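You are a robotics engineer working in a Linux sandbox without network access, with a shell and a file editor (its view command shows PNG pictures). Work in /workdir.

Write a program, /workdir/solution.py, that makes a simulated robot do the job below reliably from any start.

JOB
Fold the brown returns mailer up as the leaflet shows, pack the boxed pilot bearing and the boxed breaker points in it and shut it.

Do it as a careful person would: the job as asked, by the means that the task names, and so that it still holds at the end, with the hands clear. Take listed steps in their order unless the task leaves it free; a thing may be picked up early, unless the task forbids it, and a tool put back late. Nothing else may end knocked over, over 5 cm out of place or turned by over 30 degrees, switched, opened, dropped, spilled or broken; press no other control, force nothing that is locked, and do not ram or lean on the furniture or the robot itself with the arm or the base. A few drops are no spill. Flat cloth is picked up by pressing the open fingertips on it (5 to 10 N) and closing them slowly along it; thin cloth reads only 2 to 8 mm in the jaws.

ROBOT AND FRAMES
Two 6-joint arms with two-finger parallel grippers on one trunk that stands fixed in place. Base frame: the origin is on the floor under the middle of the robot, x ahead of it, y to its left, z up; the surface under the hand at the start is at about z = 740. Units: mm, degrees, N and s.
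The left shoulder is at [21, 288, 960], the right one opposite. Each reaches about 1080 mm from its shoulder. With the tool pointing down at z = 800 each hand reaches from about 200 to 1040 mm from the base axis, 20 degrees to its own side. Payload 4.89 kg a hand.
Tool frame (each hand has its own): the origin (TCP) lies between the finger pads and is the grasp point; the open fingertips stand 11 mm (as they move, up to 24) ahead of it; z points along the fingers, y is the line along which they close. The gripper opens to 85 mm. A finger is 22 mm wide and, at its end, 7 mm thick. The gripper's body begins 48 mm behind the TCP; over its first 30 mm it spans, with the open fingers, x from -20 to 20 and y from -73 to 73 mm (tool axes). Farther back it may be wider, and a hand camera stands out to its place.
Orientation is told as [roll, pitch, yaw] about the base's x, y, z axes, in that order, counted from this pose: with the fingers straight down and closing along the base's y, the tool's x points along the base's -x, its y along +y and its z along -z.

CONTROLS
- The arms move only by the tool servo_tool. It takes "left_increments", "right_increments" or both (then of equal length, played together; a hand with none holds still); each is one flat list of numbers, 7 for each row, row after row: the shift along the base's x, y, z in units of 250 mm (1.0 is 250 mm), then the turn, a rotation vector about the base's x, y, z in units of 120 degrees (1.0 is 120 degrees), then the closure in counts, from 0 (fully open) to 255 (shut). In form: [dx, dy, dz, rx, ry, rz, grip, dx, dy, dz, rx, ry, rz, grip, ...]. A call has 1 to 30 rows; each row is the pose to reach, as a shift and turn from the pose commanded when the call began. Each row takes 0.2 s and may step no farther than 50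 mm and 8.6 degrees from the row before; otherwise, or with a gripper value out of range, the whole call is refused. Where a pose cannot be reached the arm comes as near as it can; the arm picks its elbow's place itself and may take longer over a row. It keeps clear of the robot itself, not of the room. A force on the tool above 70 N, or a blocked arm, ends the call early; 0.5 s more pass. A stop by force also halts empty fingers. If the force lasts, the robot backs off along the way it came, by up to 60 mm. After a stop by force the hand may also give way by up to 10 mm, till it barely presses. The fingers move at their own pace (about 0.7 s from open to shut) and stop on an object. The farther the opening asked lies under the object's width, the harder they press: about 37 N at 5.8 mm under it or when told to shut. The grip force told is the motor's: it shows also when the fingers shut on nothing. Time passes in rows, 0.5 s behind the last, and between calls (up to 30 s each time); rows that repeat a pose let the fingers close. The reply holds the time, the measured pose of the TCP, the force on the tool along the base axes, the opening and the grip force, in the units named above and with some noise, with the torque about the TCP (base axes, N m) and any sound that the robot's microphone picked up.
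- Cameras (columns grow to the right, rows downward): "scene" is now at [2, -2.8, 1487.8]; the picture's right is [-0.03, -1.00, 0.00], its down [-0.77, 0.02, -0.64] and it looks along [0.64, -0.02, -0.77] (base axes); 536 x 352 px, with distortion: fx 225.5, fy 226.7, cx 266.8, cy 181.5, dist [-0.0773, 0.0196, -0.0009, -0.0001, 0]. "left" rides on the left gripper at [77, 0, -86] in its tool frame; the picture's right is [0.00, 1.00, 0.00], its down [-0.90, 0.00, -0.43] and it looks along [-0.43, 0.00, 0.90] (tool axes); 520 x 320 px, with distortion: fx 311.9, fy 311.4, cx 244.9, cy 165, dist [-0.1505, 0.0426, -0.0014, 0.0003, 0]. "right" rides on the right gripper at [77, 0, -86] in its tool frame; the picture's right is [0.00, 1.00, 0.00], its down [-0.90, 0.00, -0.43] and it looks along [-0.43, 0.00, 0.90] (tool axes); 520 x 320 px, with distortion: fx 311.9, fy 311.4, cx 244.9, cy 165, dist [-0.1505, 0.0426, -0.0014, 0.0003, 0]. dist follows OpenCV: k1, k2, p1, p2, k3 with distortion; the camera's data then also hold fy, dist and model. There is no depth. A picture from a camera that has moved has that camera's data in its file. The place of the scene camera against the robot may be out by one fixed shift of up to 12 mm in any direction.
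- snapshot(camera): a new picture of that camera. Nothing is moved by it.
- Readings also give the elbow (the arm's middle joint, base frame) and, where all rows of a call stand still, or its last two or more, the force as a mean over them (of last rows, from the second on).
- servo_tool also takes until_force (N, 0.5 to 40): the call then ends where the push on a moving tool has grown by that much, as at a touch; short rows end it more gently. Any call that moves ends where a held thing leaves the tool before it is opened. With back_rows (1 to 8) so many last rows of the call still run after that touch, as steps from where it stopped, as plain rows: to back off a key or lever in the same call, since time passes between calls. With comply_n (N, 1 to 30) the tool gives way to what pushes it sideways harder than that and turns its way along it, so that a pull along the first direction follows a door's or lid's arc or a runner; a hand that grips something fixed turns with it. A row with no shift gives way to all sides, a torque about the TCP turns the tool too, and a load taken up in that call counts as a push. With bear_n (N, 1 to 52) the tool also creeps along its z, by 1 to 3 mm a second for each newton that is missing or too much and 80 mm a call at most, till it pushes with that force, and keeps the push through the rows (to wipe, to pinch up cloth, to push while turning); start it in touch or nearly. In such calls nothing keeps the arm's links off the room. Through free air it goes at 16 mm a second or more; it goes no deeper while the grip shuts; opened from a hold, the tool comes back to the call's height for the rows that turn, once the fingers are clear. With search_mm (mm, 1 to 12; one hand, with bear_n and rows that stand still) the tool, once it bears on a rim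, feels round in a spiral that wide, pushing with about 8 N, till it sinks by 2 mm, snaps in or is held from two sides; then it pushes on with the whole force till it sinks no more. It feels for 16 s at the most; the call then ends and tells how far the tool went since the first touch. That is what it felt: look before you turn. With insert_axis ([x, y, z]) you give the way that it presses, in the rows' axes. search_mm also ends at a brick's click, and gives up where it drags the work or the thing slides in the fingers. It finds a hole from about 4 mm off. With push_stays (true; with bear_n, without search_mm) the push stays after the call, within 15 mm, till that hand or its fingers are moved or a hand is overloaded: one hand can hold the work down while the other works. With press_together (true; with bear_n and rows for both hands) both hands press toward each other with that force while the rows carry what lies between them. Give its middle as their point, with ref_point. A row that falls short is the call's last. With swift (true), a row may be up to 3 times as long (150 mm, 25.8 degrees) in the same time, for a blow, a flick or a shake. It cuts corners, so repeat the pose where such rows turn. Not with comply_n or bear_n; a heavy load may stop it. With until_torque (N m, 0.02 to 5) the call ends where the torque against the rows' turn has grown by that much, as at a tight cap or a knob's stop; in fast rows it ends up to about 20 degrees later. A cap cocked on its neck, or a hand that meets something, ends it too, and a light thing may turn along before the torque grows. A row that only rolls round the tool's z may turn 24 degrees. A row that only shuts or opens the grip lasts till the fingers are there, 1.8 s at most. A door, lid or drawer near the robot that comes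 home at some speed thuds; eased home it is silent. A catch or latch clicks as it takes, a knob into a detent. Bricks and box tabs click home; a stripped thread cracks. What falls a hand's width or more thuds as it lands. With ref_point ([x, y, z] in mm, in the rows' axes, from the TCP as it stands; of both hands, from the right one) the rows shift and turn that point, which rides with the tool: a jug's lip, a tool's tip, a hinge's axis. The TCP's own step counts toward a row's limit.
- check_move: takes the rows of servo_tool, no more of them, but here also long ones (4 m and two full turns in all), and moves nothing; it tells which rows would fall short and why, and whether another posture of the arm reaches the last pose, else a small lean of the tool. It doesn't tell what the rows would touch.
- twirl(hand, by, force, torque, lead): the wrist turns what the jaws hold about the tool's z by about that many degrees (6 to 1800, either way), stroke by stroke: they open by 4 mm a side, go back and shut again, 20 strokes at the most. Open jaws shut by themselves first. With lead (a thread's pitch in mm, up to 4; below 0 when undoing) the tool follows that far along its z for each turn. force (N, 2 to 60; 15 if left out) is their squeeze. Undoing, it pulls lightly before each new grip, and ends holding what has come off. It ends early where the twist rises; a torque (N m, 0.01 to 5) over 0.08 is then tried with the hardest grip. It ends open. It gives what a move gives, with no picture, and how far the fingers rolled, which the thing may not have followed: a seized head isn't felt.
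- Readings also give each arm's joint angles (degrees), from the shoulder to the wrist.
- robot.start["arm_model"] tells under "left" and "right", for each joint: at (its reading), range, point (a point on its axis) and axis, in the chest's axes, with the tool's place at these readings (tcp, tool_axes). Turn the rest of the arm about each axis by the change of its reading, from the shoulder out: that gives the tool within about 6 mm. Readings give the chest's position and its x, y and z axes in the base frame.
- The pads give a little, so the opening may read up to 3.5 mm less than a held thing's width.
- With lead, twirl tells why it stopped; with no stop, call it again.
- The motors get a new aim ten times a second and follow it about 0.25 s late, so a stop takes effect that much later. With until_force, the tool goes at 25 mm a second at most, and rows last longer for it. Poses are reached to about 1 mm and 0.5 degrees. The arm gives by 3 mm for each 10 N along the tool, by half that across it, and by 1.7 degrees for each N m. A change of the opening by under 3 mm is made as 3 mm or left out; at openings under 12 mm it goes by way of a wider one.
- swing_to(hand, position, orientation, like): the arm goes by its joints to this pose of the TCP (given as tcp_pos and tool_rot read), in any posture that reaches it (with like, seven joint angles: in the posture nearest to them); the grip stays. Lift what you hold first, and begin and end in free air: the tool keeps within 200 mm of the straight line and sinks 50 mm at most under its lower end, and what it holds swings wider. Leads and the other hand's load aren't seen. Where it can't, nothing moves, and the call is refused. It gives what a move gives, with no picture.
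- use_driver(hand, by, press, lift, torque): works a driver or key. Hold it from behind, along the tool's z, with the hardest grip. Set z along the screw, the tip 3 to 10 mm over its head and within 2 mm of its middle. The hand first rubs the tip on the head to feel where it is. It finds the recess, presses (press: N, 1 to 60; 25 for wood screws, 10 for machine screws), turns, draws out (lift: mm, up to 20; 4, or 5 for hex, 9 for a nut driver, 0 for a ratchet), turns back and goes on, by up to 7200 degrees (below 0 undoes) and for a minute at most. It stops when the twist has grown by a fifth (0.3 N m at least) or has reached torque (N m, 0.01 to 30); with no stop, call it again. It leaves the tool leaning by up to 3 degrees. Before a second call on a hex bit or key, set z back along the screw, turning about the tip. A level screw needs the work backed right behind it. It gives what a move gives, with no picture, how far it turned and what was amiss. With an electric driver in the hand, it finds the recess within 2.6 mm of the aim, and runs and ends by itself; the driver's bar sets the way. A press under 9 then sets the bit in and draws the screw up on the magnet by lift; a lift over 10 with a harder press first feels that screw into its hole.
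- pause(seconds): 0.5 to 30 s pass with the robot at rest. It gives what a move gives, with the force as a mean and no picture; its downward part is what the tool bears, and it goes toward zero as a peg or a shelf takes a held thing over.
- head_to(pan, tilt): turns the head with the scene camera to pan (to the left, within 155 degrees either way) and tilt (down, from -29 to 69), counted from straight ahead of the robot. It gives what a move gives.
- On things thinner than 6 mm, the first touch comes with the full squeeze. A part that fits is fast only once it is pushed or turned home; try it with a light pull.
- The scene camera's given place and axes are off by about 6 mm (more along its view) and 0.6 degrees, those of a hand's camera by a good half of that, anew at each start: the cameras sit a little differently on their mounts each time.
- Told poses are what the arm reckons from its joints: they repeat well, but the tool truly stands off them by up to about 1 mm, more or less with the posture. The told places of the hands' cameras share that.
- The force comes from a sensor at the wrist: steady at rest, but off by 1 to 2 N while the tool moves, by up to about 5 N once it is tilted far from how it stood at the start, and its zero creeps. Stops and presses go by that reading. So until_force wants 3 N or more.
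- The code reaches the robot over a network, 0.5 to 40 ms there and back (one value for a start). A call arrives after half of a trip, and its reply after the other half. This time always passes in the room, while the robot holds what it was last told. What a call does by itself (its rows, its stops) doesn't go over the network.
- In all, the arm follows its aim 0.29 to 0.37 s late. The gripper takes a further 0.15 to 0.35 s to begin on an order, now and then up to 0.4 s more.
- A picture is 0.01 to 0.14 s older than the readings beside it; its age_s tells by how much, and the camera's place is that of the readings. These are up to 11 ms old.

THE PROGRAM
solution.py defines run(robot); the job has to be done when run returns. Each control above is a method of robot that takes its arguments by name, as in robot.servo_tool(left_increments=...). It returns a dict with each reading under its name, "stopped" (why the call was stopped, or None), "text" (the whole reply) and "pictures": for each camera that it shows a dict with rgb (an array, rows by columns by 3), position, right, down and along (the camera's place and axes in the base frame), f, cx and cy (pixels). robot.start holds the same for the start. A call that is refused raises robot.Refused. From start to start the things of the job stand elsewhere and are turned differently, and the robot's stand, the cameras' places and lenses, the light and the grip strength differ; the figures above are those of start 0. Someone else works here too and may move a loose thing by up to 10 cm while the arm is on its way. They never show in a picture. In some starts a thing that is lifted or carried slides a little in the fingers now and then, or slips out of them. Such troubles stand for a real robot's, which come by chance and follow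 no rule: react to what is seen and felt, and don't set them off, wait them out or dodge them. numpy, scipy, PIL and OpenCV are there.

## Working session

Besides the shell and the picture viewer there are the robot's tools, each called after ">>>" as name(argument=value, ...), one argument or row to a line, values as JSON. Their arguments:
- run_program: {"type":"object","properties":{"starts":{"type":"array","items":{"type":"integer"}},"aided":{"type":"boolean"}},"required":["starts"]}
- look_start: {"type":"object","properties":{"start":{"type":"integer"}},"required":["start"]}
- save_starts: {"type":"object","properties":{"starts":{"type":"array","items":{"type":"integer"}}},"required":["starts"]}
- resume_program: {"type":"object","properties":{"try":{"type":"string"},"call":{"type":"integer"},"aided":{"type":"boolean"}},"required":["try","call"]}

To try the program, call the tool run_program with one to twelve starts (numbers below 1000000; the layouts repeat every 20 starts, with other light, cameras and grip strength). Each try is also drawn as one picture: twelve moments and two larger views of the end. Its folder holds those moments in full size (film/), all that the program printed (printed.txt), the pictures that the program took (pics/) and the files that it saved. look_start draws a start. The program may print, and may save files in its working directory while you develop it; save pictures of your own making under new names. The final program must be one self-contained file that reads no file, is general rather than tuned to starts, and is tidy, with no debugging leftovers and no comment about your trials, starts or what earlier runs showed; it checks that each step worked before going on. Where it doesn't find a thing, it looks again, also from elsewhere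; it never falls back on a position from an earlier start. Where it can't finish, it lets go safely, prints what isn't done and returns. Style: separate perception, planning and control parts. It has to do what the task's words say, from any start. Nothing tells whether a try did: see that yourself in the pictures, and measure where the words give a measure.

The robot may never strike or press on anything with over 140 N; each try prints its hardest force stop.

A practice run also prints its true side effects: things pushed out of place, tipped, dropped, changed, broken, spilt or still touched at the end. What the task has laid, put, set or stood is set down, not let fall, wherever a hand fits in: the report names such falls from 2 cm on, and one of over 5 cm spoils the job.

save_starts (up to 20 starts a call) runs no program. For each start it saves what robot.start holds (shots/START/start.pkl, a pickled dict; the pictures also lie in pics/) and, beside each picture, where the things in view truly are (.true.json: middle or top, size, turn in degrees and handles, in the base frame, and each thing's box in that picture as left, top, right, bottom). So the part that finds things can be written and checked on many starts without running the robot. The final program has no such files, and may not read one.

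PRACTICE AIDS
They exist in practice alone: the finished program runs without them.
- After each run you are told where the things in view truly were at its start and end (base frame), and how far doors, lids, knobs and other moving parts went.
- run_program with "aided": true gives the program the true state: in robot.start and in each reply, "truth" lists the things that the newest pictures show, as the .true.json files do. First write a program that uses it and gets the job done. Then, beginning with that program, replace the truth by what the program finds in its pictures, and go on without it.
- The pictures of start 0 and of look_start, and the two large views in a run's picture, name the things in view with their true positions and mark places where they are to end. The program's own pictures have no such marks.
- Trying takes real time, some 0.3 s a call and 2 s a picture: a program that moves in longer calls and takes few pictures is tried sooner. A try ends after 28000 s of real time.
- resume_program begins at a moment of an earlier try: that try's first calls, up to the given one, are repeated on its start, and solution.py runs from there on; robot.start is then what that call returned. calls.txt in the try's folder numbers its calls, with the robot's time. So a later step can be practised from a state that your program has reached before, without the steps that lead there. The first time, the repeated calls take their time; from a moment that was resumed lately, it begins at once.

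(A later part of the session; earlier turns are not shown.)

View /tmp/show.png

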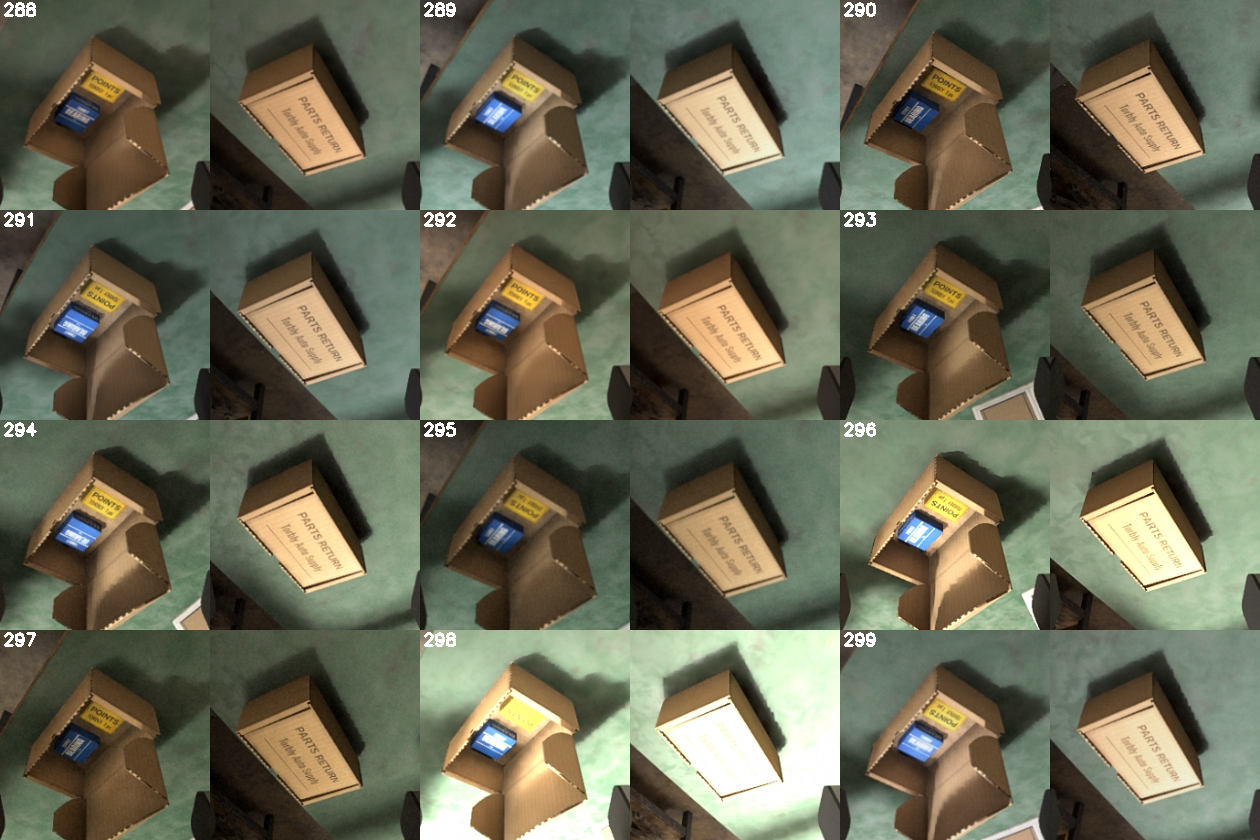

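View /workdir/runs/102_start293/film.png

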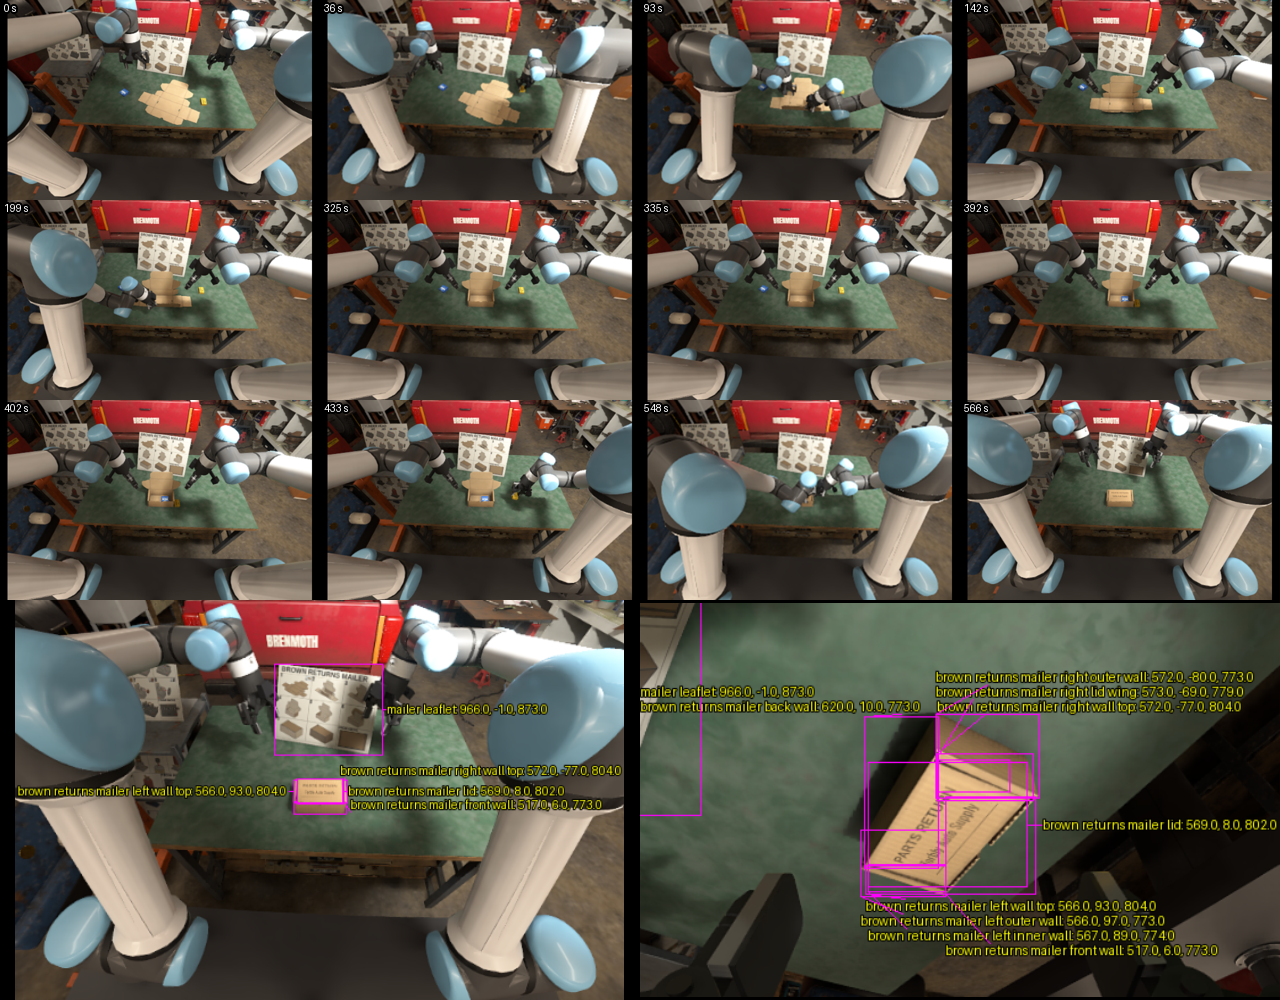

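>>> run_program(
  starts=[300,301,302,303,304,305,306,307],
)

```text
start 300: the program ran to its end; ended at 510 s after 308 calls; force stops 0; side effects: none; picture: runs/103_start300/film.png
truly, at the start (base frame, mm): brown returns mailer middle [596.0, -83.0, 741.0], turned -93.0 degrees; boxed pilot bearing middle [669.0, 228.0, 749.0], turned -128.0 degrees; brown returns mailer inside top [600.0, -83.0, 743.0], turned -93.0 degrees; boxed breaker points middle [590.0, -372.0, 749.0], turned -87.0 degrees; brown returns mailer right inner wall middle [586.0, -271.0, 741.0], turned to -0.0 degrees (shut 90.0, open 0.0); brown returns mailer right wall top middle [587.0, -237.0, 741.0], turned to -0.0 degrees (shut 90.0, open 0.0); brown returns mailer right outer wall middle [589.0, -202.0, 741.0], turned to -0.0 degrees (shut 90.0, open 0.0); brown returns mailer right front ear middle [508.0, -186.0, 741.0], turned to -0.0 degrees (shut 90.0, open 0.0); brown returns mailer right back ear middle [671.0, -194.0, 741.0], turned to 0.0 degrees (shut 90.0, open 0.0); brown returns mailer left inner wall middle [606.0, 106.0, 741.0], turned to -0.0 degrees (shut 90.0, open 0.0); brown returns mailer left wall top middle [604.0, 72.0, 741.0], turned to -0.0 degrees (shut 90.0, open 0.0); brown returns mailer left front ear middle [520.0, 29.0, 741.0], turned to -0.0 degrees (shut 90.0, open 0.0); brown returns mailer left outer wall middle [602.0, 37.0, 741.0], turned to -0.0 degrees (shut 90.0, open 0.0); brown returns mailer left back ear middle [683.0, 20.0, 741.0], turned to 0.0 degrees (shut 90.0, open 0.0); brown returns mailer right lid wing middle [754.0, -191.0, 741.0], turned to 0.0 degrees (shut 90.0, open 0.0); brown returns mailer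 front wall middle [513.0, -78.0, 741.0], turned to 0.0 degrees (shut 90.0, open 0.0)
truly, at the end (base frame, mm): brown returns mailer left wall top middle [580.0, 86.0, 804.0], turned to 91.9 degrees (shut 90.0, open 0.0); brown returns mailer right wall top middle [576.0, -85.0, 804.0], turned to 91.8 degrees (shut 90.0, open 0.0); brown returns mailer left lid wing middle [582.0, 78.0, 779.0], turned to 89.0 degrees (shut 90.0, open 0.0); brown returns mailer left outer wall middle [581.0, 89.0, 773.0], turned to 89.6 degrees (shut 90.0, open 0.0); brown returns mailer right lid wing middle [578.0, -77.0, 779.0], turned to 90.0 degrees (shut 90.0, open 0.0); brown returns mailer left inner wall middle [580.0, 82.0, 774.0], turned to 87.4 degrees (shut 90.0, open 0.0); brown returns mailer right outer wall middle [576.0, -88.0, 773.0], turned to 89.6 degrees (shut 90.0, open 0.0); brown returns mailer right inner wall middle [576.0, -81.0, 774.0], turned to 87.5 degrees (shut 90.0, open 0.0); brown returns mailer lid middle [579.0, 0.0, 802.0], turned to 91.5 degrees (shut 90.0, open 0.0); brown returns mailer back wall middle [629.0, -1.0, 773.0], turned to 91.1 degrees (shut 90.0, open 0.0); brown returns mailer front wall middle [527.0, 2.0, 773.0], turned to 89.2 degrees (shut 90.0, open 0.0); mailer leaflet middle [1004.0, 77.0, 873.0], turned -75.0 degrees
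truly, parts that move: brown returns mailer right inner wall turns from 90 (shut) to 0 (open) degrees: -0 at the start, -0 to 109.2 on the way, 87.5 at the end; brown returns mailer right wall top turns from 90 (shut) to 0 (open) degrees: -0 at the start, -0 to 99.2 on the way, 91.8 at the end; brown returns mailer right outer wall turns from 90 (shut) to 0 (open) degrees: -0 at the start, -0.5 to 90.4 on the way, 89.6 at the end; brown returns mailer right front ear turns from 90 (shut) to 0 (open) degrees: -0 at the start, -0 to 169.9 on the way, 89.4 at the end; brown returns mailer right back ear turns from 90 (shut) to 0 (open) degrees: 0 at the start, -52.7 to 159.1 on the way, 89.4 at the end; brown returns mailer left inner wall turns from 90 (shut) to 0 (open) degrees: -0 at the start, -0 to 109.9 on the way, 87.4 at the end; brown returns mailer left wall top turns from 90 (shut) to 0 (open) degrees: -0 at the start, -0 to 99.3 on the way, 91.9 at the end; brown returns mailer left front ear turns from 90 (shut) to 0 (open) degrees: -0 at the start, -0 to 169.4 on the way, 89.4 at the end
Could not make room: the part slipped out
The mailer is folded, packed and shut.

start 301: the program ran to its end; ended at 510 s after 288 calls; force stops 0; side effects: none; picture: runs/103_start301/film.png
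truly, at the start (base frame, mm): brown returns mailer middle [582.0, 0.0, 741.0], turned -61.0 degrees; boxed pilot bearing middle [547.0, 309.0, 749.0], turned 120.0 degrees; brown returns mailer inside top [586.0, 2.0, 743.0], turned -61.0 degrees; boxed breaker points middle [640.0, -365.0, 749.0], turned -54.0 degrees; brown returns mailer left lid wing middle [676.0, 168.0, 741.0], turned to 0.0 degrees (shut 90.0, open 0.0); brown returns mailer right front ear middle [564.0, -134.0, 741.0], turned to -0.0 degrees (shut 90.0, open 0.0); brown returns mailer right wall top middle [658.0, -135.0, 741.0], turned to -0.0 degrees (shut 90.0, open 0.0); brown returns mailer right inner wall middle [675.0, -165.0, 741.0], turned to -0.0 degrees (shut 90.0, open 0.0); brown returns mailer right outer wall middle [641.0, -105.0, 741.0], turned to -0.0 degrees (shut 90.0, open 0.0); brown returns mailer left back ear middle [601.0, 134.0, 741.0], turned to 0.0 degrees (shut 90.0, open 0.0); brown returns mailer tuck flap middle [793.0, 119.0, 741.0], turned to -0.0 degrees (shut 90.0, open 0.0); brown returns mailer front wall middle [510.0, -41.0, 741.0], turned to 0.0 degrees (shut 90.0, open 0.0); brown returns mailer lid middle [726.0, 81.0, 741.0], turned to -0.0 degrees (shut 90.0, open 0.0); brown returns mailer right back ear middle [706.0, -54.0, 741.0], turned to 0.0 degrees (shut 90.0, open 0.0); brown returns mailer left inner wall middle [490.0, 165.0, 741.0], turned to -0.0 degrees (shut 90.0, open 0.0); brown returns mailer left wall top middle [506.0, 135.0, 741.0], turned to -0.0 degrees (shut 90.0, open 0.0)
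truly, at the end (base frame, mm): brown returns mailer right wall top middle [578.0, -80.0, 804.0], turned to 92.2 degrees (shut 90.0, open 0.0); brown returns mailer left wall top middle [574.0, 90.0, 805.0], turned to 86.5 degrees (shut 90.0, open 0.0); brown returns mailer right lid wing middle [579.0, -72.0, 779.0], turned to 89.6 degrees (shut 90.0, open 0.0); brown returns mailer left lid wing middle [575.0, 82.0, 779.0], turned to 90.6 degrees (shut 90.0, open 0.0); brown returns mailer right outer wall middle [578.0, -84.0, 773.0], turned to 89.6 degrees (shut 90.0, open 0.0); brown returns mailer left outer wall middle [574.0, 93.0, 773.0], turned to 89.6 degrees (shut 90.0, open 0.0); brown returns mailer right inner wall middle [578.0, -77.0, 774.0], turned to 87.1 degrees (shut 90.0, open 0.0); brown returns mailer left inner wall middle [574.0, 86.0, 774.0], turned to 92.8 degrees (shut 90.0, open 0.0); brown returns mailer lid middle [576.0, 5.0, 802.0], turned to 91.5 degrees (shut 90.0, open 0.0); brown returns mailer back wall middle [627.0, 6.0, 773.0], turned to 91.1 degrees (shut 90.0, open 0.0); brown returns mailer front wall middle [524.0, 3.0, 773.0], turned to 89.3 degrees (shut 90.0, open 0.0); mailer leaflet middle [949.0, -96.0, 873.0], turned -92.0 degrees
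truly, parts that move: brown returns mailer left lid wing turns from 90 (shut) to 0 (open) degrees: 0 at the start, 0 to 169.6 on the way, 90.6 at the end; brown returns mailer right front ear turns from 90 (shut) to 0 (open) degrees: -0 at the start, -0 to 168.5 on the way, 89.5 at the end; brown returns mailer right wall top turns from 90 (shut) to 0 (open) degrees: -0 at the start, -0 to 99 on the way, 92.2 at the end; brown returns mailer right inner wall turns from 90 (shut) to 0 (open) degrees: -0 at the start, -0.1 to 110.2 on the way, 87.1 at the end; brown returns mailer right outer wall turns from 90 (shut) to 0 (open) degrees: -0 at the start, -0 to 90.4 on the way, 89.6 at the end; brown returns mailer left back ear turns from 90 (shut) to 0 (open) degrees: 0 at the start, -51.7 to 158.5 on the way, 89.4 at the end; brown returns mailer tuck flap turns from 90 (shut) to 0 (open) degrees: -0 at the start, -0 to 117.8 on the way, 88.1 at the end; brown returns mailer front wall turns from 90 (shut) to 0 (open) degrees: 0 at the start, 0 to 90 on the way, 89.3 at the end
The mailer is folded, packed and shut.

start 302: the program ran to its end; ended at 481 s after 288 calls; force stops 0; side effects: none; picture: runs/103_start302/film.png
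truly, at the start (base frame, mm): brown returns mailer middle [512.0, -37.0, 741.0], turned -109.0 degrees; boxed pilot bearing middle [618.0, 335.0, 749.0], turned 164.0 degrees; brown returns mailer inside top [515.0, -38.0, 743.0], turned -109.0 degrees; boxed breaker points middle [566.0, -342.0, 749.0], turned -112.0 degrees; brown returns mailer left inner wall middle [573.0, 142.0, 741.0], turned to -0.0 degrees (shut 90.0, open 0.0); brown returns mailer left wall top middle [562.0, 110.0, 741.0], turned to -0.0 degrees (shut 90.0, open 0.0); brown returns mailer left front ear middle [469.0, 91.0, 741.0], turned to -0.0 degrees (shut 90.0, open 0.0); brown returns mailer left outer wall middle [550.0, 77.0, 741.0], turned to -0.0 degrees (shut 90.0, open 0.0); brown returns mailer right lid wing middle [635.0, -185.0, 741.0], turned to 0.0 degrees (shut 90.0, open 0.0); brown returns mailer right back ear middle [554.0, -165.0, 741.0], turned to 0.0 degrees (shut 90.0, open 0.0); brown returns mailer left back ear middle [624.0, 39.0, 741.0], turned to 0.0 degrees (shut 90.0, open 0.0); brown returns mailer right inner wall middle [451.0, -215.0, 741.0], turned to -0.0 degrees (shut 90.0, open 0.0); brown returns mailer front wall middle [433.0, -10.0, 741.0], turned to 0.0 degrees (shut 90.0, open 0.0); brown returns mailer right wall top middle [462.0, -183.0, 741.0], turned to -0.0 degrees (shut 90.0, open 0.0); brown returns mailer lid middle [667.0, -90.0, 741.0], turned to -0.0 degrees (shut 90.0, open 0.0); brown returns mailer tuck flap middle [741.0, -115.0, 741.0], turned to -0.0 degrees (shut 90.0, open 0.0)
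truly, at the end (base frame, mm): brown returns mailer left wall top middle [576.0, 87.0, 804.0], turned to 92.5 degrees (shut 90.0, open 0.0); brown returns mailer right wall top middle [575.0, -84.0, 804.0], turned to 92.4 degrees (shut 90.0, open 0.0); brown returns mailer left lid wing middle [578.0, 78.0, 779.0], turned to 91.4 degrees (shut 90.0, open 0.0); brown returns mailer right lid wing middle [576.0, -76.0, 779.0], turned to 89.1 degrees (shut 90.0, open 0.0); brown returns mailer left outer wall middle [576.0, 90.0, 773.0], turned to 89.6 degrees (shut 90.0, open 0.0); brown returns mailer right outer wall middle [575.0, -87.0, 773.0], turned to 89.6 degrees (shut 90.0, open 0.0); brown returns mailer left inner wall middle [576.0, 83.0, 774.0], turned to 86.8 degrees (shut 90.0, open 0.0); brown returns mailer right inner wall middle [575.0, -80.0, 774.0], turned to 87.0 degrees (shut 90.0, open 0.0); brown returns mailer lid middle [576.0, 2.0, 802.0], turned to 91.5 degrees (shut 90.0, open 0.0); brown returns mailer back wall middle [626.0, 1.0, 773.0], turned to 91.1 degrees (shut 90.0, open 0.0); brown returns mailer front wall middle [524.0, 2.0, 773.0], turned to 89.2 degrees (shut 90.0, open 0.0); mailer leaflet middle [967.0, -118.0, 873.0], turned -81.0 degrees
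truly, parts that move: brown returns mailer left inner wall turns from 90 (shut) to 0 (open) degrees: -0 at the start, -0.1 to 109.3 on the way, 86.8 at the end; brown returns mailer left wall top turns from 90 (shut) to 0 (open) degrees: -0 at the start, -0 to 98.6 on the way, 92.5 at the end; brown returns mailer left front ear turns from 90 (shut) to 0 (open) degrees: -0 at the start, -0 to 168.2 on the way, 89.4 at the end; brown returns mailer left outer wall turns from 90 (shut) to 0 (open) degrees: -0 at the start, -0 to 90.4 on the way, 89.6 at the end; brown returns mailer right lid wing turns from 90 (shut) to 0 (open) degrees: 0 at the start, 0 to 166.7 on the way, 89.1 at the end; brown returns mailer right back ear turns from 90 (shut) to 0 (open) degrees: 0 at the start, -58.4 to 159.8 on the way, 89.4 at the end; brown returns mailer left back ear turns from 90 (shut) to 0 (open) degrees: 0 at the start, -52.7 to 164.3 on the way, 89.4 at the end; brown returns mailer right inner wall turns from 90 (shut) to 0 (open) degrees: -0 at the start, -0.2 to 110.5 on the way, 87 at the end
The mailer is folded, packed and shut.

start 303: the program ran to its end; ended at 479 s after 288 calls; force stops 0; side effects: none; picture: runs/103_start303/film.png
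truly, at the start (base frame, mm): brown returns mailer middle [626.0, 154.0, 741.0], turned -73.0 degrees; boxed pilot bearing middle [664.0, 433.0, 749.0], turned -121.0 degrees; brown returns mailer inside top [630.0, 155.0, 743.0], turned -73.0 degrees; boxed breaker points middle [645.0, -235.0, 749.0], turned 106.0 degrees; brown returns mailer right front ear middle [579.0, 27.0, 741.0], turned to -0.0 degrees (shut 90.0, open 0.0); brown returns mailer right inner wall middle [681.0, -27.0, 741.0], turned to -0.0 degrees (shut 90.0, open 0.0); brown returns mailer right wall top middle [671.0, 6.0, 741.0], turned to -0.0 degrees (shut 90.0, open 0.0); brown returns mailer right outer wall middle [661.0, 39.0, 741.0], turned to -0.0 degrees (shut 90.0, open 0.0); brown returns mailer left inner wall middle [571.0, 334.0, 741.0], turned to -0.0 degrees (shut 90.0, open 0.0); brown returns mailer left wall top middle [581.0, 302.0, 741.0], turned to -0.0 degrees (shut 90.0, open 0.0); brown returns mailer left back ear middle [673.0, 281.0, 741.0], turned to 0.0 degrees (shut 90.0, open 0.0); brown returns mailer front wall middle [547.0, 130.0, 741.0], turned to 0.0 degrees (shut 90.0, open 0.0); brown returns mailer left lid wing middle [754.0, 298.0, 741.0], turned to 0.0 degrees (shut 90.0, open 0.0); brown returns mailer left outer wall middle [591.0, 269.0, 741.0], turned to -0.0 degrees (shut 90.0, open 0.0); brown returns mailer right back ear middle [735.0, 75.0, 741.0], turned to 0.0 degrees (shut 90.0, open 0.0); brown returns mailer left front ear middle [517.0, 233.0, 741.0], turned to -0.0 degrees (shut 90.0, open 0.0)
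truly, at the end (base frame, mm): brown returns mailer left wall top middle [569.0, 89.0, 804.0], turned to 91.6 degrees (shut 90.0, open 0.0); brown returns mailer right wall top middle [573.0, -81.0, 804.0], turned to 92.2 degrees (shut 90.0, open 0.0); brown returns mailer left lid wing middle [570.0, 82.0, 779.0], turned to 89.3 degrees (shut 90.0, open 0.0); brown returns mailer right lid wing middle [574.0, -73.0, 779.0], turned to 89.0 degrees (shut 90.0, open 0.0); brown returns mailer left outer wall middle [568.0, 93.0, 773.0], turned to 89.6 degrees (shut 90.0, open 0.0); brown returns mailer right outer wall middle [573.0, -84.0, 773.0], turned to 89.6 degrees (shut 90.0, open 0.0); brown returns mailer left inner wall middle [569.0, 86.0, 774.0], turned to 87.7 degrees (shut 90.0, open 0.0); brown returns mailer right inner wall middle [573.0, -77.0, 774.0], turned to 87.1 degrees (shut 90.0, open 0.0); brown returns mailer lid middle [571.0, 4.0, 802.0], turned to 91.5 degrees (shut 90.0, open 0.0); brown returns mailer back wall middle [622.0, 6.0, 773.0], turned to 91.1 degrees (shut 90.0, open 0.0); brown returns mailer front wall middle [519.0, 3.0, 773.0], turned to 89.3 degrees (shut 90.0, open 0.0)
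truly, parts that move: brown returns mailer right front ear turns from 90 (shut) to 0 (open) degrees: -0 at the start, -0 to 169.4 on the way, 89.4 at the end; brown returns mailer right inner wall turns from 90 (shut) to 0 (open) degrees: -0 at the start, -0.4 to 108.5 on the way, 87.1 at the end; brown returns mailer right wall top turns from 90 (shut) to 0 (open) degrees: -0 at the start, -0 to 98.3 on the way, 92.2 at the end; brown returns mailer right outer wall turns from 90 (shut) to 0 (open) degrees: -0 at the start, -0 to 90.4 on the way, 89.6 at the end; brown returns mailer left inner wall turns from 90 (shut) to 0 (open) degrees: -0 at the start, -0 to 108.9 on the way, 87.7 at the end; brown returns mailer left wall top turns from 90 (shut) to 0 (open) degrees: -0 at the start, -0 to 98.2 on the way, 91.6 at the end; brown returns mailer left back ear turns from 90 (shut) to 0 (open) degrees: 0 at the start, -48.9 to 158 on the way, 89.4 at the end; brown returns mailer front wall turns from 90 (shut) to 0 (open) degrees: 0 at the start, 0 to 89.9 on the way, 89.3 at the end
The mailer is folded, packed and shut.

start 304: the program ran to its end; ended at 495 s after 288 calls; force stops 0; side effects: none; picture: runs/103_start304/film.png
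truly, at the start (base frame, mm): brown returns mailer middle [509.0, 32.0, 741.0], turned -74.0 degrees; boxed pilot bearing middle [605.0, 362.0, 749.0], turned 39.0 degrees; brown returns mailer inside top [513.0, 33.0, 743.0], turned -74.0 degrees; boxed breaker points middle [637.0, -256.0, 749.0], turned 147.0 degrees; brown returns mailer right inner wall middle [562.0, -150.0, 741.0], turned to -0.0 degrees (shut 90.0, open 0.0); brown returns mailer left inner wall middle [457.0, 213.0, 741.0], turned to -0.0 degrees (shut 90.0, open 0.0); brown returns mailer left wall top middle [466.0, 181.0, 741.0], turned to -0.0 degrees (shut 90.0, open 0.0); brown returns mailer right wall top middle [552.0, -117.0, 741.0], turned to -0.0 degrees (shut 90.0, open 0.0); brown returns mailer left outer wall middle [476.0, 147.0, 741.0], turned to -0.0 degrees (shut 90.0, open 0.0); brown returns mailer left back ear middle [558.0, 158.0, 741.0], turned to 0.0 degrees (shut 90.0, open 0.0); brown returns mailer right back ear middle [617.0, -49.0, 741.0], turned to 0.0 degrees (shut 90.0, open 0.0); brown returns mailer right outer wall middle [542.0, -83.0, 741.0], turned to -0.0 degrees (shut 90.0, open 0.0); brown returns mailer left lid wing middle [639.0, 174.0, 741.0], turned to 0.0 degrees (shut 90.0, open 0.0); brown returns mailer left front ear middle [401.0, 113.0, 741.0], turned to -0.0 degrees (shut 90.0, open 0.0); brown returns mailer right lid wing middle [695.0, -19.0, 741.0], turned to 0.0 degrees (shut 90.0, open 0.0); mailer leaflet middle [970.0, -105.0, 873.0], turned -88.0 degrees
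truly, at the end (base frame, mm): brown returns mailer left wall top middle [571.0, 87.0, 804.0], turned to 92.7 degrees (shut 90.0, open 0.0); brown returns mailer right wall top middle [573.0, -83.0, 804.0], turned to 92.6 degrees (shut 90.0, open 0.0); brown returns mailer left lid wing middle [572.0, 79.0, 779.0], turned to 89.7 degrees (shut 90.0, open 0.0); brown returns mailer right lid wing middle [575.0, -75.0, 779.0], turned to 89.4 degrees (shut 90.0, open 0.0); brown returns mailer left outer wall middle [571.0, 90.0, 773.0], turned to 89.6 degrees (shut 90.0, open 0.0); brown returns mailer right outer wall middle [573.0, -87.0, 773.0], turned to 89.6 degrees (shut 90.0, open 0.0); brown returns mailer left inner wall middle [571.0, 83.0, 774.0], turned to 86.6 degrees (shut 90.0, open 0.0); brown returns mailer right inner wall middle [573.0, -80.0, 774.0], turned to 86.8 degrees (shut 90.0, open 0.0); brown returns mailer lid middle [572.0, 2.0, 802.0], turned to 91.5 degrees (shut 90.0, open 0.0); brown returns mailer back wall middle [623.0, 3.0, 773.0], turned to 91.1 degrees (shut 90.0, open 0.0); brown returns mailer front wall middle [520.0, 1.0, 773.0], turned to 89.2 degrees (shut 90.0, open 0.0); mailer leaflet middle [970.0, -105.0, 873.0], turned -88.0 degrees
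truly, parts that move: brown returns mailer right inner wall turns from 90 (shut) to 0 (open) degrees: -0 at the start, -0 to 109 on the way, 86.8 at the end; brown returns mailer left inner wall turns from 90 (shut) to 0 (open) degrees: -0 at the start, -0 to 109.1 on the way, 86.6 at the end; brown returns mailer left wall top turns from 90 (shut) to 0 (open) degrees: -0 at the start, -0 to 98.2 on the way, 92.7 at the end; brown returns mailer right wall top turns from 90 (shut) to 0 (open) degrees: -0 at the start, -0 to 98.8 on the way, 92.6 at the end; brown returns mailer left outer wall turns from 90 (shut) to 0 (open) degrees: -0 at the start, -0 to 90.4 on the way, 89.6 at the end; brown returns mailer left back ear turns from 90 (shut) to 0 (open) degrees: 0 at the start, -51.5 to 159 on the way, 89.4 at the end; brown returns mailer right back ear turns from 90 (shut) to 0 (open) degrees: 0 at the start, -55.9 to 161.8 on the way, 89.4 at the end; brown returns mailer right outer wall turns from 90 (shut) to 0 (open) degrees: -0 at the start, -5.1 to 90.4 on the way, 89.6 at the end
The mailer is folded, packed and shut.

start 305: the program ran to its end; ended at 484 s after 287 calls; force stops 0; side effects: none; picture: runs/103_start305/film.png
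truly, at the start (base frame, mm): brown returns mailer middle [611.0, -100.0, 741.0], turned -122.0 degrees; boxed pilot bearing middle [640.0, 268.0, 749.0], turned -99.0 degrees; brown returns mailer inside top [615.0, -102.0, 743.0], turned -122.0 degrees; boxed breaker points middle [733.0, -344.0, 749.0], turned -56.0 degrees; brown returns mailer right inner wall middle [512.0, -261.0, 741.0], turned to -0.0 degrees (shut 90.0, open 0.0); brown returns mailer right wall top middle [530.0, -232.0, 741.0], turned to -0.0 degrees (shut 90.0, open 0.0); brown returns mailer right back ear middle [624.0, -234.0, 741.0], turned to 0.0 degrees (shut 90.0, open 0.0); brown returns mailer right outer wall middle [548.0, -202.0, 741.0], turned to -0.0 degrees (shut 90.0, open 0.0); brown returns mailer right lid wing middle [698.0, -272.0, 741.0], turned to 0.0 degrees (shut 90.0, open 0.0); brown returns mailer right front ear middle [485.0, -149.0, 741.0], turned to -0.0 degrees (shut 90.0, open 0.0); brown returns mailer left front ear middle [599.0, 34.0, 741.0], turned to -0.0 degrees (shut 90.0, open 0.0); brown returns mailer back wall middle [682.0, -144.0, 741.0], turned to -0.0 degrees (shut 90.0, open 0.0); brown returns mailer left wall top middle [693.0, 32.0, 741.0], turned to -0.0 degrees (shut 90.0, open 0.0); brown returns mailer left outer wall middle [675.0, 2.0, 741.0], turned to -0.0 degrees (shut 90.0, open 0.0); brown returns mailer front wall middle [541.0, -57.0, 741.0], turned to 0.0 degrees (shut 90.0, open 0.0); brown returns mailer left inner wall middle [711.0, 60.0, 741.0], turned to -0.0 degrees (shut 90.0, open 0.0)
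truly, at the end (base frame, mm): brown returns mailer left wall top middle [576.0, 86.0, 804.0], turned to 92.5 degrees (shut 90.0, open 0.0); brown returns mailer right wall top middle [571.0, -84.0, 804.0], turned to 92.2 degrees (shut 90.0, open 0.0); brown returns mailer left lid wing middle [578.0, 78.0, 779.0], turned to 89.4 degrees (shut 90.0, open 0.0); brown returns mailer right lid wing middle [573.0, -76.0, 779.0], turned to 89.7 degrees (shut 90.0, open 0.0); brown returns mailer left outer wall middle [577.0, 89.0, 773.0], turned to 89.6 degrees (shut 90.0, open 0.0); brown returns mailer right outer wall middle [571.0, -88.0, 773.0], turned to 89.6 degrees (shut 90.0, open 0.0); brown returns mailer left inner wall middle [576.0, 82.0, 774.0], turned to 86.8 degrees (shut 90.0, open 0.0); brown returns mailer right inner wall middle [571.0, -81.0, 774.0], turned to 87.1 degrees (shut 90.0, open 0.0); brown returns mailer lid middle [574.0, 1.0, 802.0], turned to 91.5 degrees (shut 90.0, open 0.0); brown returns mailer back wall middle [625.0, -1.0, 773.0], turned to 91.1 degrees (shut 90.0, open 0.0); brown returns mailer front wall middle [522.0, 2.0, 773.0], turned to 89.2 degrees (shut 90.0, open 0.0)
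truly, parts that move: brown returns mailer right inner wall turns from 90 (shut) to 0 (open) degrees: -0 at the start, -0.2 to 109.5 on the way, 87.1 at the end; brown returns mailer right wall top turns from 90 (shut) to 0 (open) degrees: -0 at the start, -0 to 99.2 on the way, 92.2 at the end; brown returns mailer right back ear turns from 90 (shut) to 0 (open) degrees: 0 at the start, -56.6 to 160.7 on the way, 89.4 at the end; brown returns mailer right outer wall turns from 90 (shut) to 0 (open) degrees: -0 at the start, -0 to 90.4 on the way, 89.6 at the end; brown returns mailer right lid wing turns from 90 (shut) to 0 (open) degrees: 0 at the start, 0 to 167.7 on the way, 89.7 at the end; brown returns mailer right front ear turns from 90 (shut) to 0 (open) degrees: -0 at the start, -0 to 172 on the way, 89.4 at the end; brown returns mailer left front ear turns from 90 (shut) to 0 (open) degrees: -0 at the start, -0 to 169.2 on the way, 89.4 at the end; brown returns mailer back wall turns from 90 (shut) to 0 (open) degrees: -0 at the start, -0 to 155.7 on the way, 91.1 at the end
The mailer is folded, packed and shut.

start 306: the program ran to its end; ended at 496 s after 289 calls; force stops 0; side effects: none; picture: runs/103_start306/film.png
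truly, at the start (base frame, mm): brown returns mailer middle [539.0, 37.0, 741.0], turned -76.0 degrees; boxed pilot bearing middle [644.0, 334.0, 749.0], turned -14.0 degrees; brown returns mailer inside top [543.0, 38.0, 743.0], turned -76.0 degrees; boxed breaker points middle [631.0, -385.0, 749.0], turned 153.0 degrees; brown returns mailer right inner wall middle [584.0, -146.0, 741.0], turned to -0.0 degrees (shut 90.0, open 0.0); brown returns mailer right wall top middle [576.0, -113.0, 741.0], turned to -0.0 degrees (shut 90.0, open 0.0); brown returns mailer right outer wall middle [568.0, -79.0, 741.0], turned to -0.0 degrees (shut 90.0, open 0.0); brown returns mailer right front ear middle [486.0, -87.0, 741.0], turned to -0.0 degrees (shut 90.0, open 0.0); brown returns mailer right back ear middle [644.0, -48.0, 741.0], turned to 0.0 degrees (shut 90.0, open 0.0); brown returns mailer left lid wing middle [675.0, 174.0, 741.0], turned to 0.0 degrees (shut 90.0, open 0.0); brown returns mailer left back ear middle [593.0, 161.0, 741.0], turned to 0.0 degrees (shut 90.0, open 0.0); brown returns mailer right lid wing middle [723.0, -21.0, 741.0], turned to 0.0 degrees (shut 90.0, open 0.0); brown returns mailer left inner wall middle [494.0, 221.0, 741.0], turned to -0.0 degrees (shut 90.0, open 0.0); brown returns mailer left wall top middle [502.0, 188.0, 741.0], turned to -0.0 degrees (shut 90.0, open 0.0); brown returns mailer front wall middle [459.0, 18.0, 741.0], turned to 0.0 degrees (shut 90.0, open 0.0); brown returns mailer left outer wall middle [511.0, 154.0, 741.0], turned to -0.0 degrees (shut 90.0, open 0.0)
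truly, at the end (base frame, mm): brown returns mailer right wall top middle [573.0, -81.0, 804.0], turned to 91.5 degrees (shut 90.0, open 0.0); brown returns mailer left wall top middle [575.0, 89.0, 804.0], turned to 92.0 degrees (shut 90.0, open 0.0); brown returns mailer right lid wing middle [575.0, -73.0, 779.0], turned to 89.6 degrees (shut 90.0, open 0.0); brown returns mailer left lid wing middle [577.0, 80.0, 779.0], turned to 91.3 degrees (shut 90.0, open 0.0); brown returns mailer right outer wall middle [573.0, -85.0, 773.0], turned to 89.6 degrees (shut 90.0, open 0.0); brown returns mailer left outer wall middle [575.0, 93.0, 773.0], turned to 89.6 degrees (shut 90.0, open 0.0); brown returns mailer right inner wall middle [573.0, -77.0, 774.0], turned to 87.9 degrees (shut 90.0, open 0.0); brown returns mailer left inner wall middle [575.0, 85.0, 774.0], turned to 87.3 degrees (shut 90.0, open 0.0); brown returns mailer lid middle [574.0, 4.0, 802.0], turned to 91.5 degrees (shut 90.0, open 0.0); brown returns mailer back wall middle [625.0, 3.0, 773.0], turned to 91.1 degrees (shut 90.0, open 0.0); brown returns mailer front wall middle [522.0, 5.0, 773.0], turned to 89.2 degrees (shut 90.0, open 0.0); mailer leaflet middle [958.0, 20.0, 873.0], turned -83.0 degrees
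truly, parts that move: brown returns mailer right inner wall turns from 90 (shut) to 0 (open) degrees: -0 at the start, -0 to 108.3 on the way, 87.9 at the end; brown returns mailer right wall top turns from 90 (shut) to 0 (open) degrees: -0 at the start, -0 to 98.8 on the way, 91.5 at the end; brown returns mailer right outer wall turns from 90 (shut) to 0 (open) degrees: -0 at the start, -0 to 90.4 on the way, 89.6 at the end; brown returns mailer right front ear turns from 90 (shut) to 0 (open) degrees: -0 at the start, -0 to 171.9 on the way, 89.4 at the end; brown returns mailer right back ear turns from 90 (shut) to 0 (open) degrees: 0 at the start, -51.5 to 162.5 on the way, 89.4 at the end; brown returns mailer left lid wing turns from 90 (shut) to 0 (open) degrees: 0 at the start, 0 to 170.5 on the way, 91.3 at the end; brown returns mailer left back ear turns from 90 (shut) to 0 (open) degrees: 0 at the start, -49.9 to 163.5 on the way, 89.4 at the end; brown returns mailer right lid wing turns from 90 (shut) to 0 (open) degrees: 0 at the start, 0 to 167.9 on the way, 89.6 at the end
The mailer is folded, packed and shut.

start 307: the program ran to its end; ended at 480 s after 274 calls; force stops 0; side effects: none; picture: runs/103_start307/film.png
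truly, at the start (base frame, mm): brown returns mailer middle [607.0, 46.0, 741.0], turned -78.0 degrees; boxed pilot bearing middle [665.0, 317.0, 749.0], turned 128.0 degrees; brown returns mailer inside top [611.0, 47.0, 743.0], turned -78.0 degrees; boxed breaker points middle [635.0, -292.0, 749.0], turned -62.0 degrees; brown returns mailer right inner wall middle [645.0, -138.0, 741.0], turned to -0.0 degrees (shut 90.0, open 0.0); brown returns mailer left inner wall middle [568.0, 231.0, 741.0], turned to -0.0 degrees (shut 90.0, open 0.0); brown returns mailer right wall top middle [638.0, -105.0, 741.0], turned to -0.0 degrees (shut 90.0, open 0.0); brown returns mailer left wall top middle [575.0, 198.0, 741.0], turned to -0.0 degrees (shut 90.0, open 0.0); brown returns mailer left back ear middle [665.0, 168.0, 741.0], turned to 0.0 degrees (shut 90.0, open 0.0); brown returns mailer left outer wall middle [582.0, 164.0, 741.0], turned to -0.0 degrees (shut 90.0, open 0.0); brown returns mailer right outer wall middle [631.0, -71.0, 741.0], turned to -0.0 degrees (shut 90.0, open 0.0); brown returns mailer right front ear middle [549.0, -75.0, 741.0], turned to -0.0 degrees (shut 90.0, open 0.0); brown returns mailer left lid wing middle [747.0, 178.0, 741.0], turned to 0.0 degrees (shut 90.0, open 0.0); brown returns mailer left front ear middle [505.0, 135.0, 741.0], turned to -0.0 degrees (shut 90.0, open 0.0); brown returns mailer right back ear middle [708.0, -42.0, 741.0], turned to 0.0 degrees (shut 90.0, open 0.0); brown returns mailer back wall middle [688.0, 63.0, 741.0], turned to -0.0 degrees (shut 90.0, open 0.0)
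truly, at the end (base frame, mm): brown returns mailer left wall top middle [573.0, 88.0, 804.0], turned to 90.9 degrees (shut 90.0, open 0.0); brown returns mailer right wall top middle [570.0, -82.0, 804.0], turned to 91.9 degrees (shut 90.0, open 0.0); brown returns mailer left lid wing middle [575.0, 80.0, 779.0], turned to 89.5 degrees (shut 90.0, open 0.0); brown returns mailer right lid wing middle [571.0, -74.0, 779.0], turned to 89.1 degrees (shut 90.0, open 0.0); brown returns mailer left outer wall middle [573.0, 92.0, 773.0], turned to 89.6 degrees (shut 90.0, open 0.0); brown returns mailer right outer wall middle [570.0, -85.0, 773.0], turned to 89.6 degrees (shut 90.0, open 0.0); brown returns mailer left inner wall middle [573.0, 84.0, 774.0], turned to 88.5 degrees (shut 90.0, open 0.0); brown returns mailer right inner wall middle [570.0, -78.0, 774.0], turned to 87.5 degrees (shut 90.0, open 0.0); brown returns mailer lid middle [572.0, 3.0, 802.0], turned to 91.5 degrees (shut 90.0, open 0.0); brown returns mailer back wall middle [622.0, 2.0, 773.0], turned to 91.1 degrees (shut 90.0, open 0.0); brown returns mailer front wall middle [520.0, 4.0, 773.0], turned to 89.2 degrees (shut 90.0, open 0.0); mailer leaflet middle [1050.0, 16.0, 873.0], turned -105.0 degrees
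truly, parts that move: brown returns mailer right inner wall turns from 90 (shut) to 0 (open) degrees: -0 at the start, -0.3 to 105.1 on the way, 87.5 at the end; brown returns mailer left inner wall turns from 90 (shut) to 0 (open) degrees: -0 at the start, -0 to 109.5 on the way, 88.5 at the end; brown returns mailer right wall top turns from 90 (shut) to 0 (open) degrees: -0 at the start, -0 to 98.5 on the way, 91.9 at the end; brown returns mailer left wall top turns from 90 (shut) to 0 (open) degrees: -0 at the start, -0 to 98.1 on the way, 90.9 at the end; brown returns mailer left back ear turns from 90 (shut) to 0 (open) degrees: 0 at the start, -49.3 to 160.3 on the way, 89.4 at the end; brown returns mailer left outer wall turns from 90 (shut) to 0 (open) degrees: -0 at the start, -0 to 90.4 on the way, 89.6 at the end; brown returns mailer right outer wall turns from 90 (shut) to 0 (open) degrees: -0 at the start, -0.5 to 90.4 on the way, 89.6 at the end; brown returns mailer right front ear turns from 90 (shut) to 0 (open) degrees: -0 at the start, -0 to 172 on the way, 89.4 at the end
The mailer is folded, packed and shut.
```

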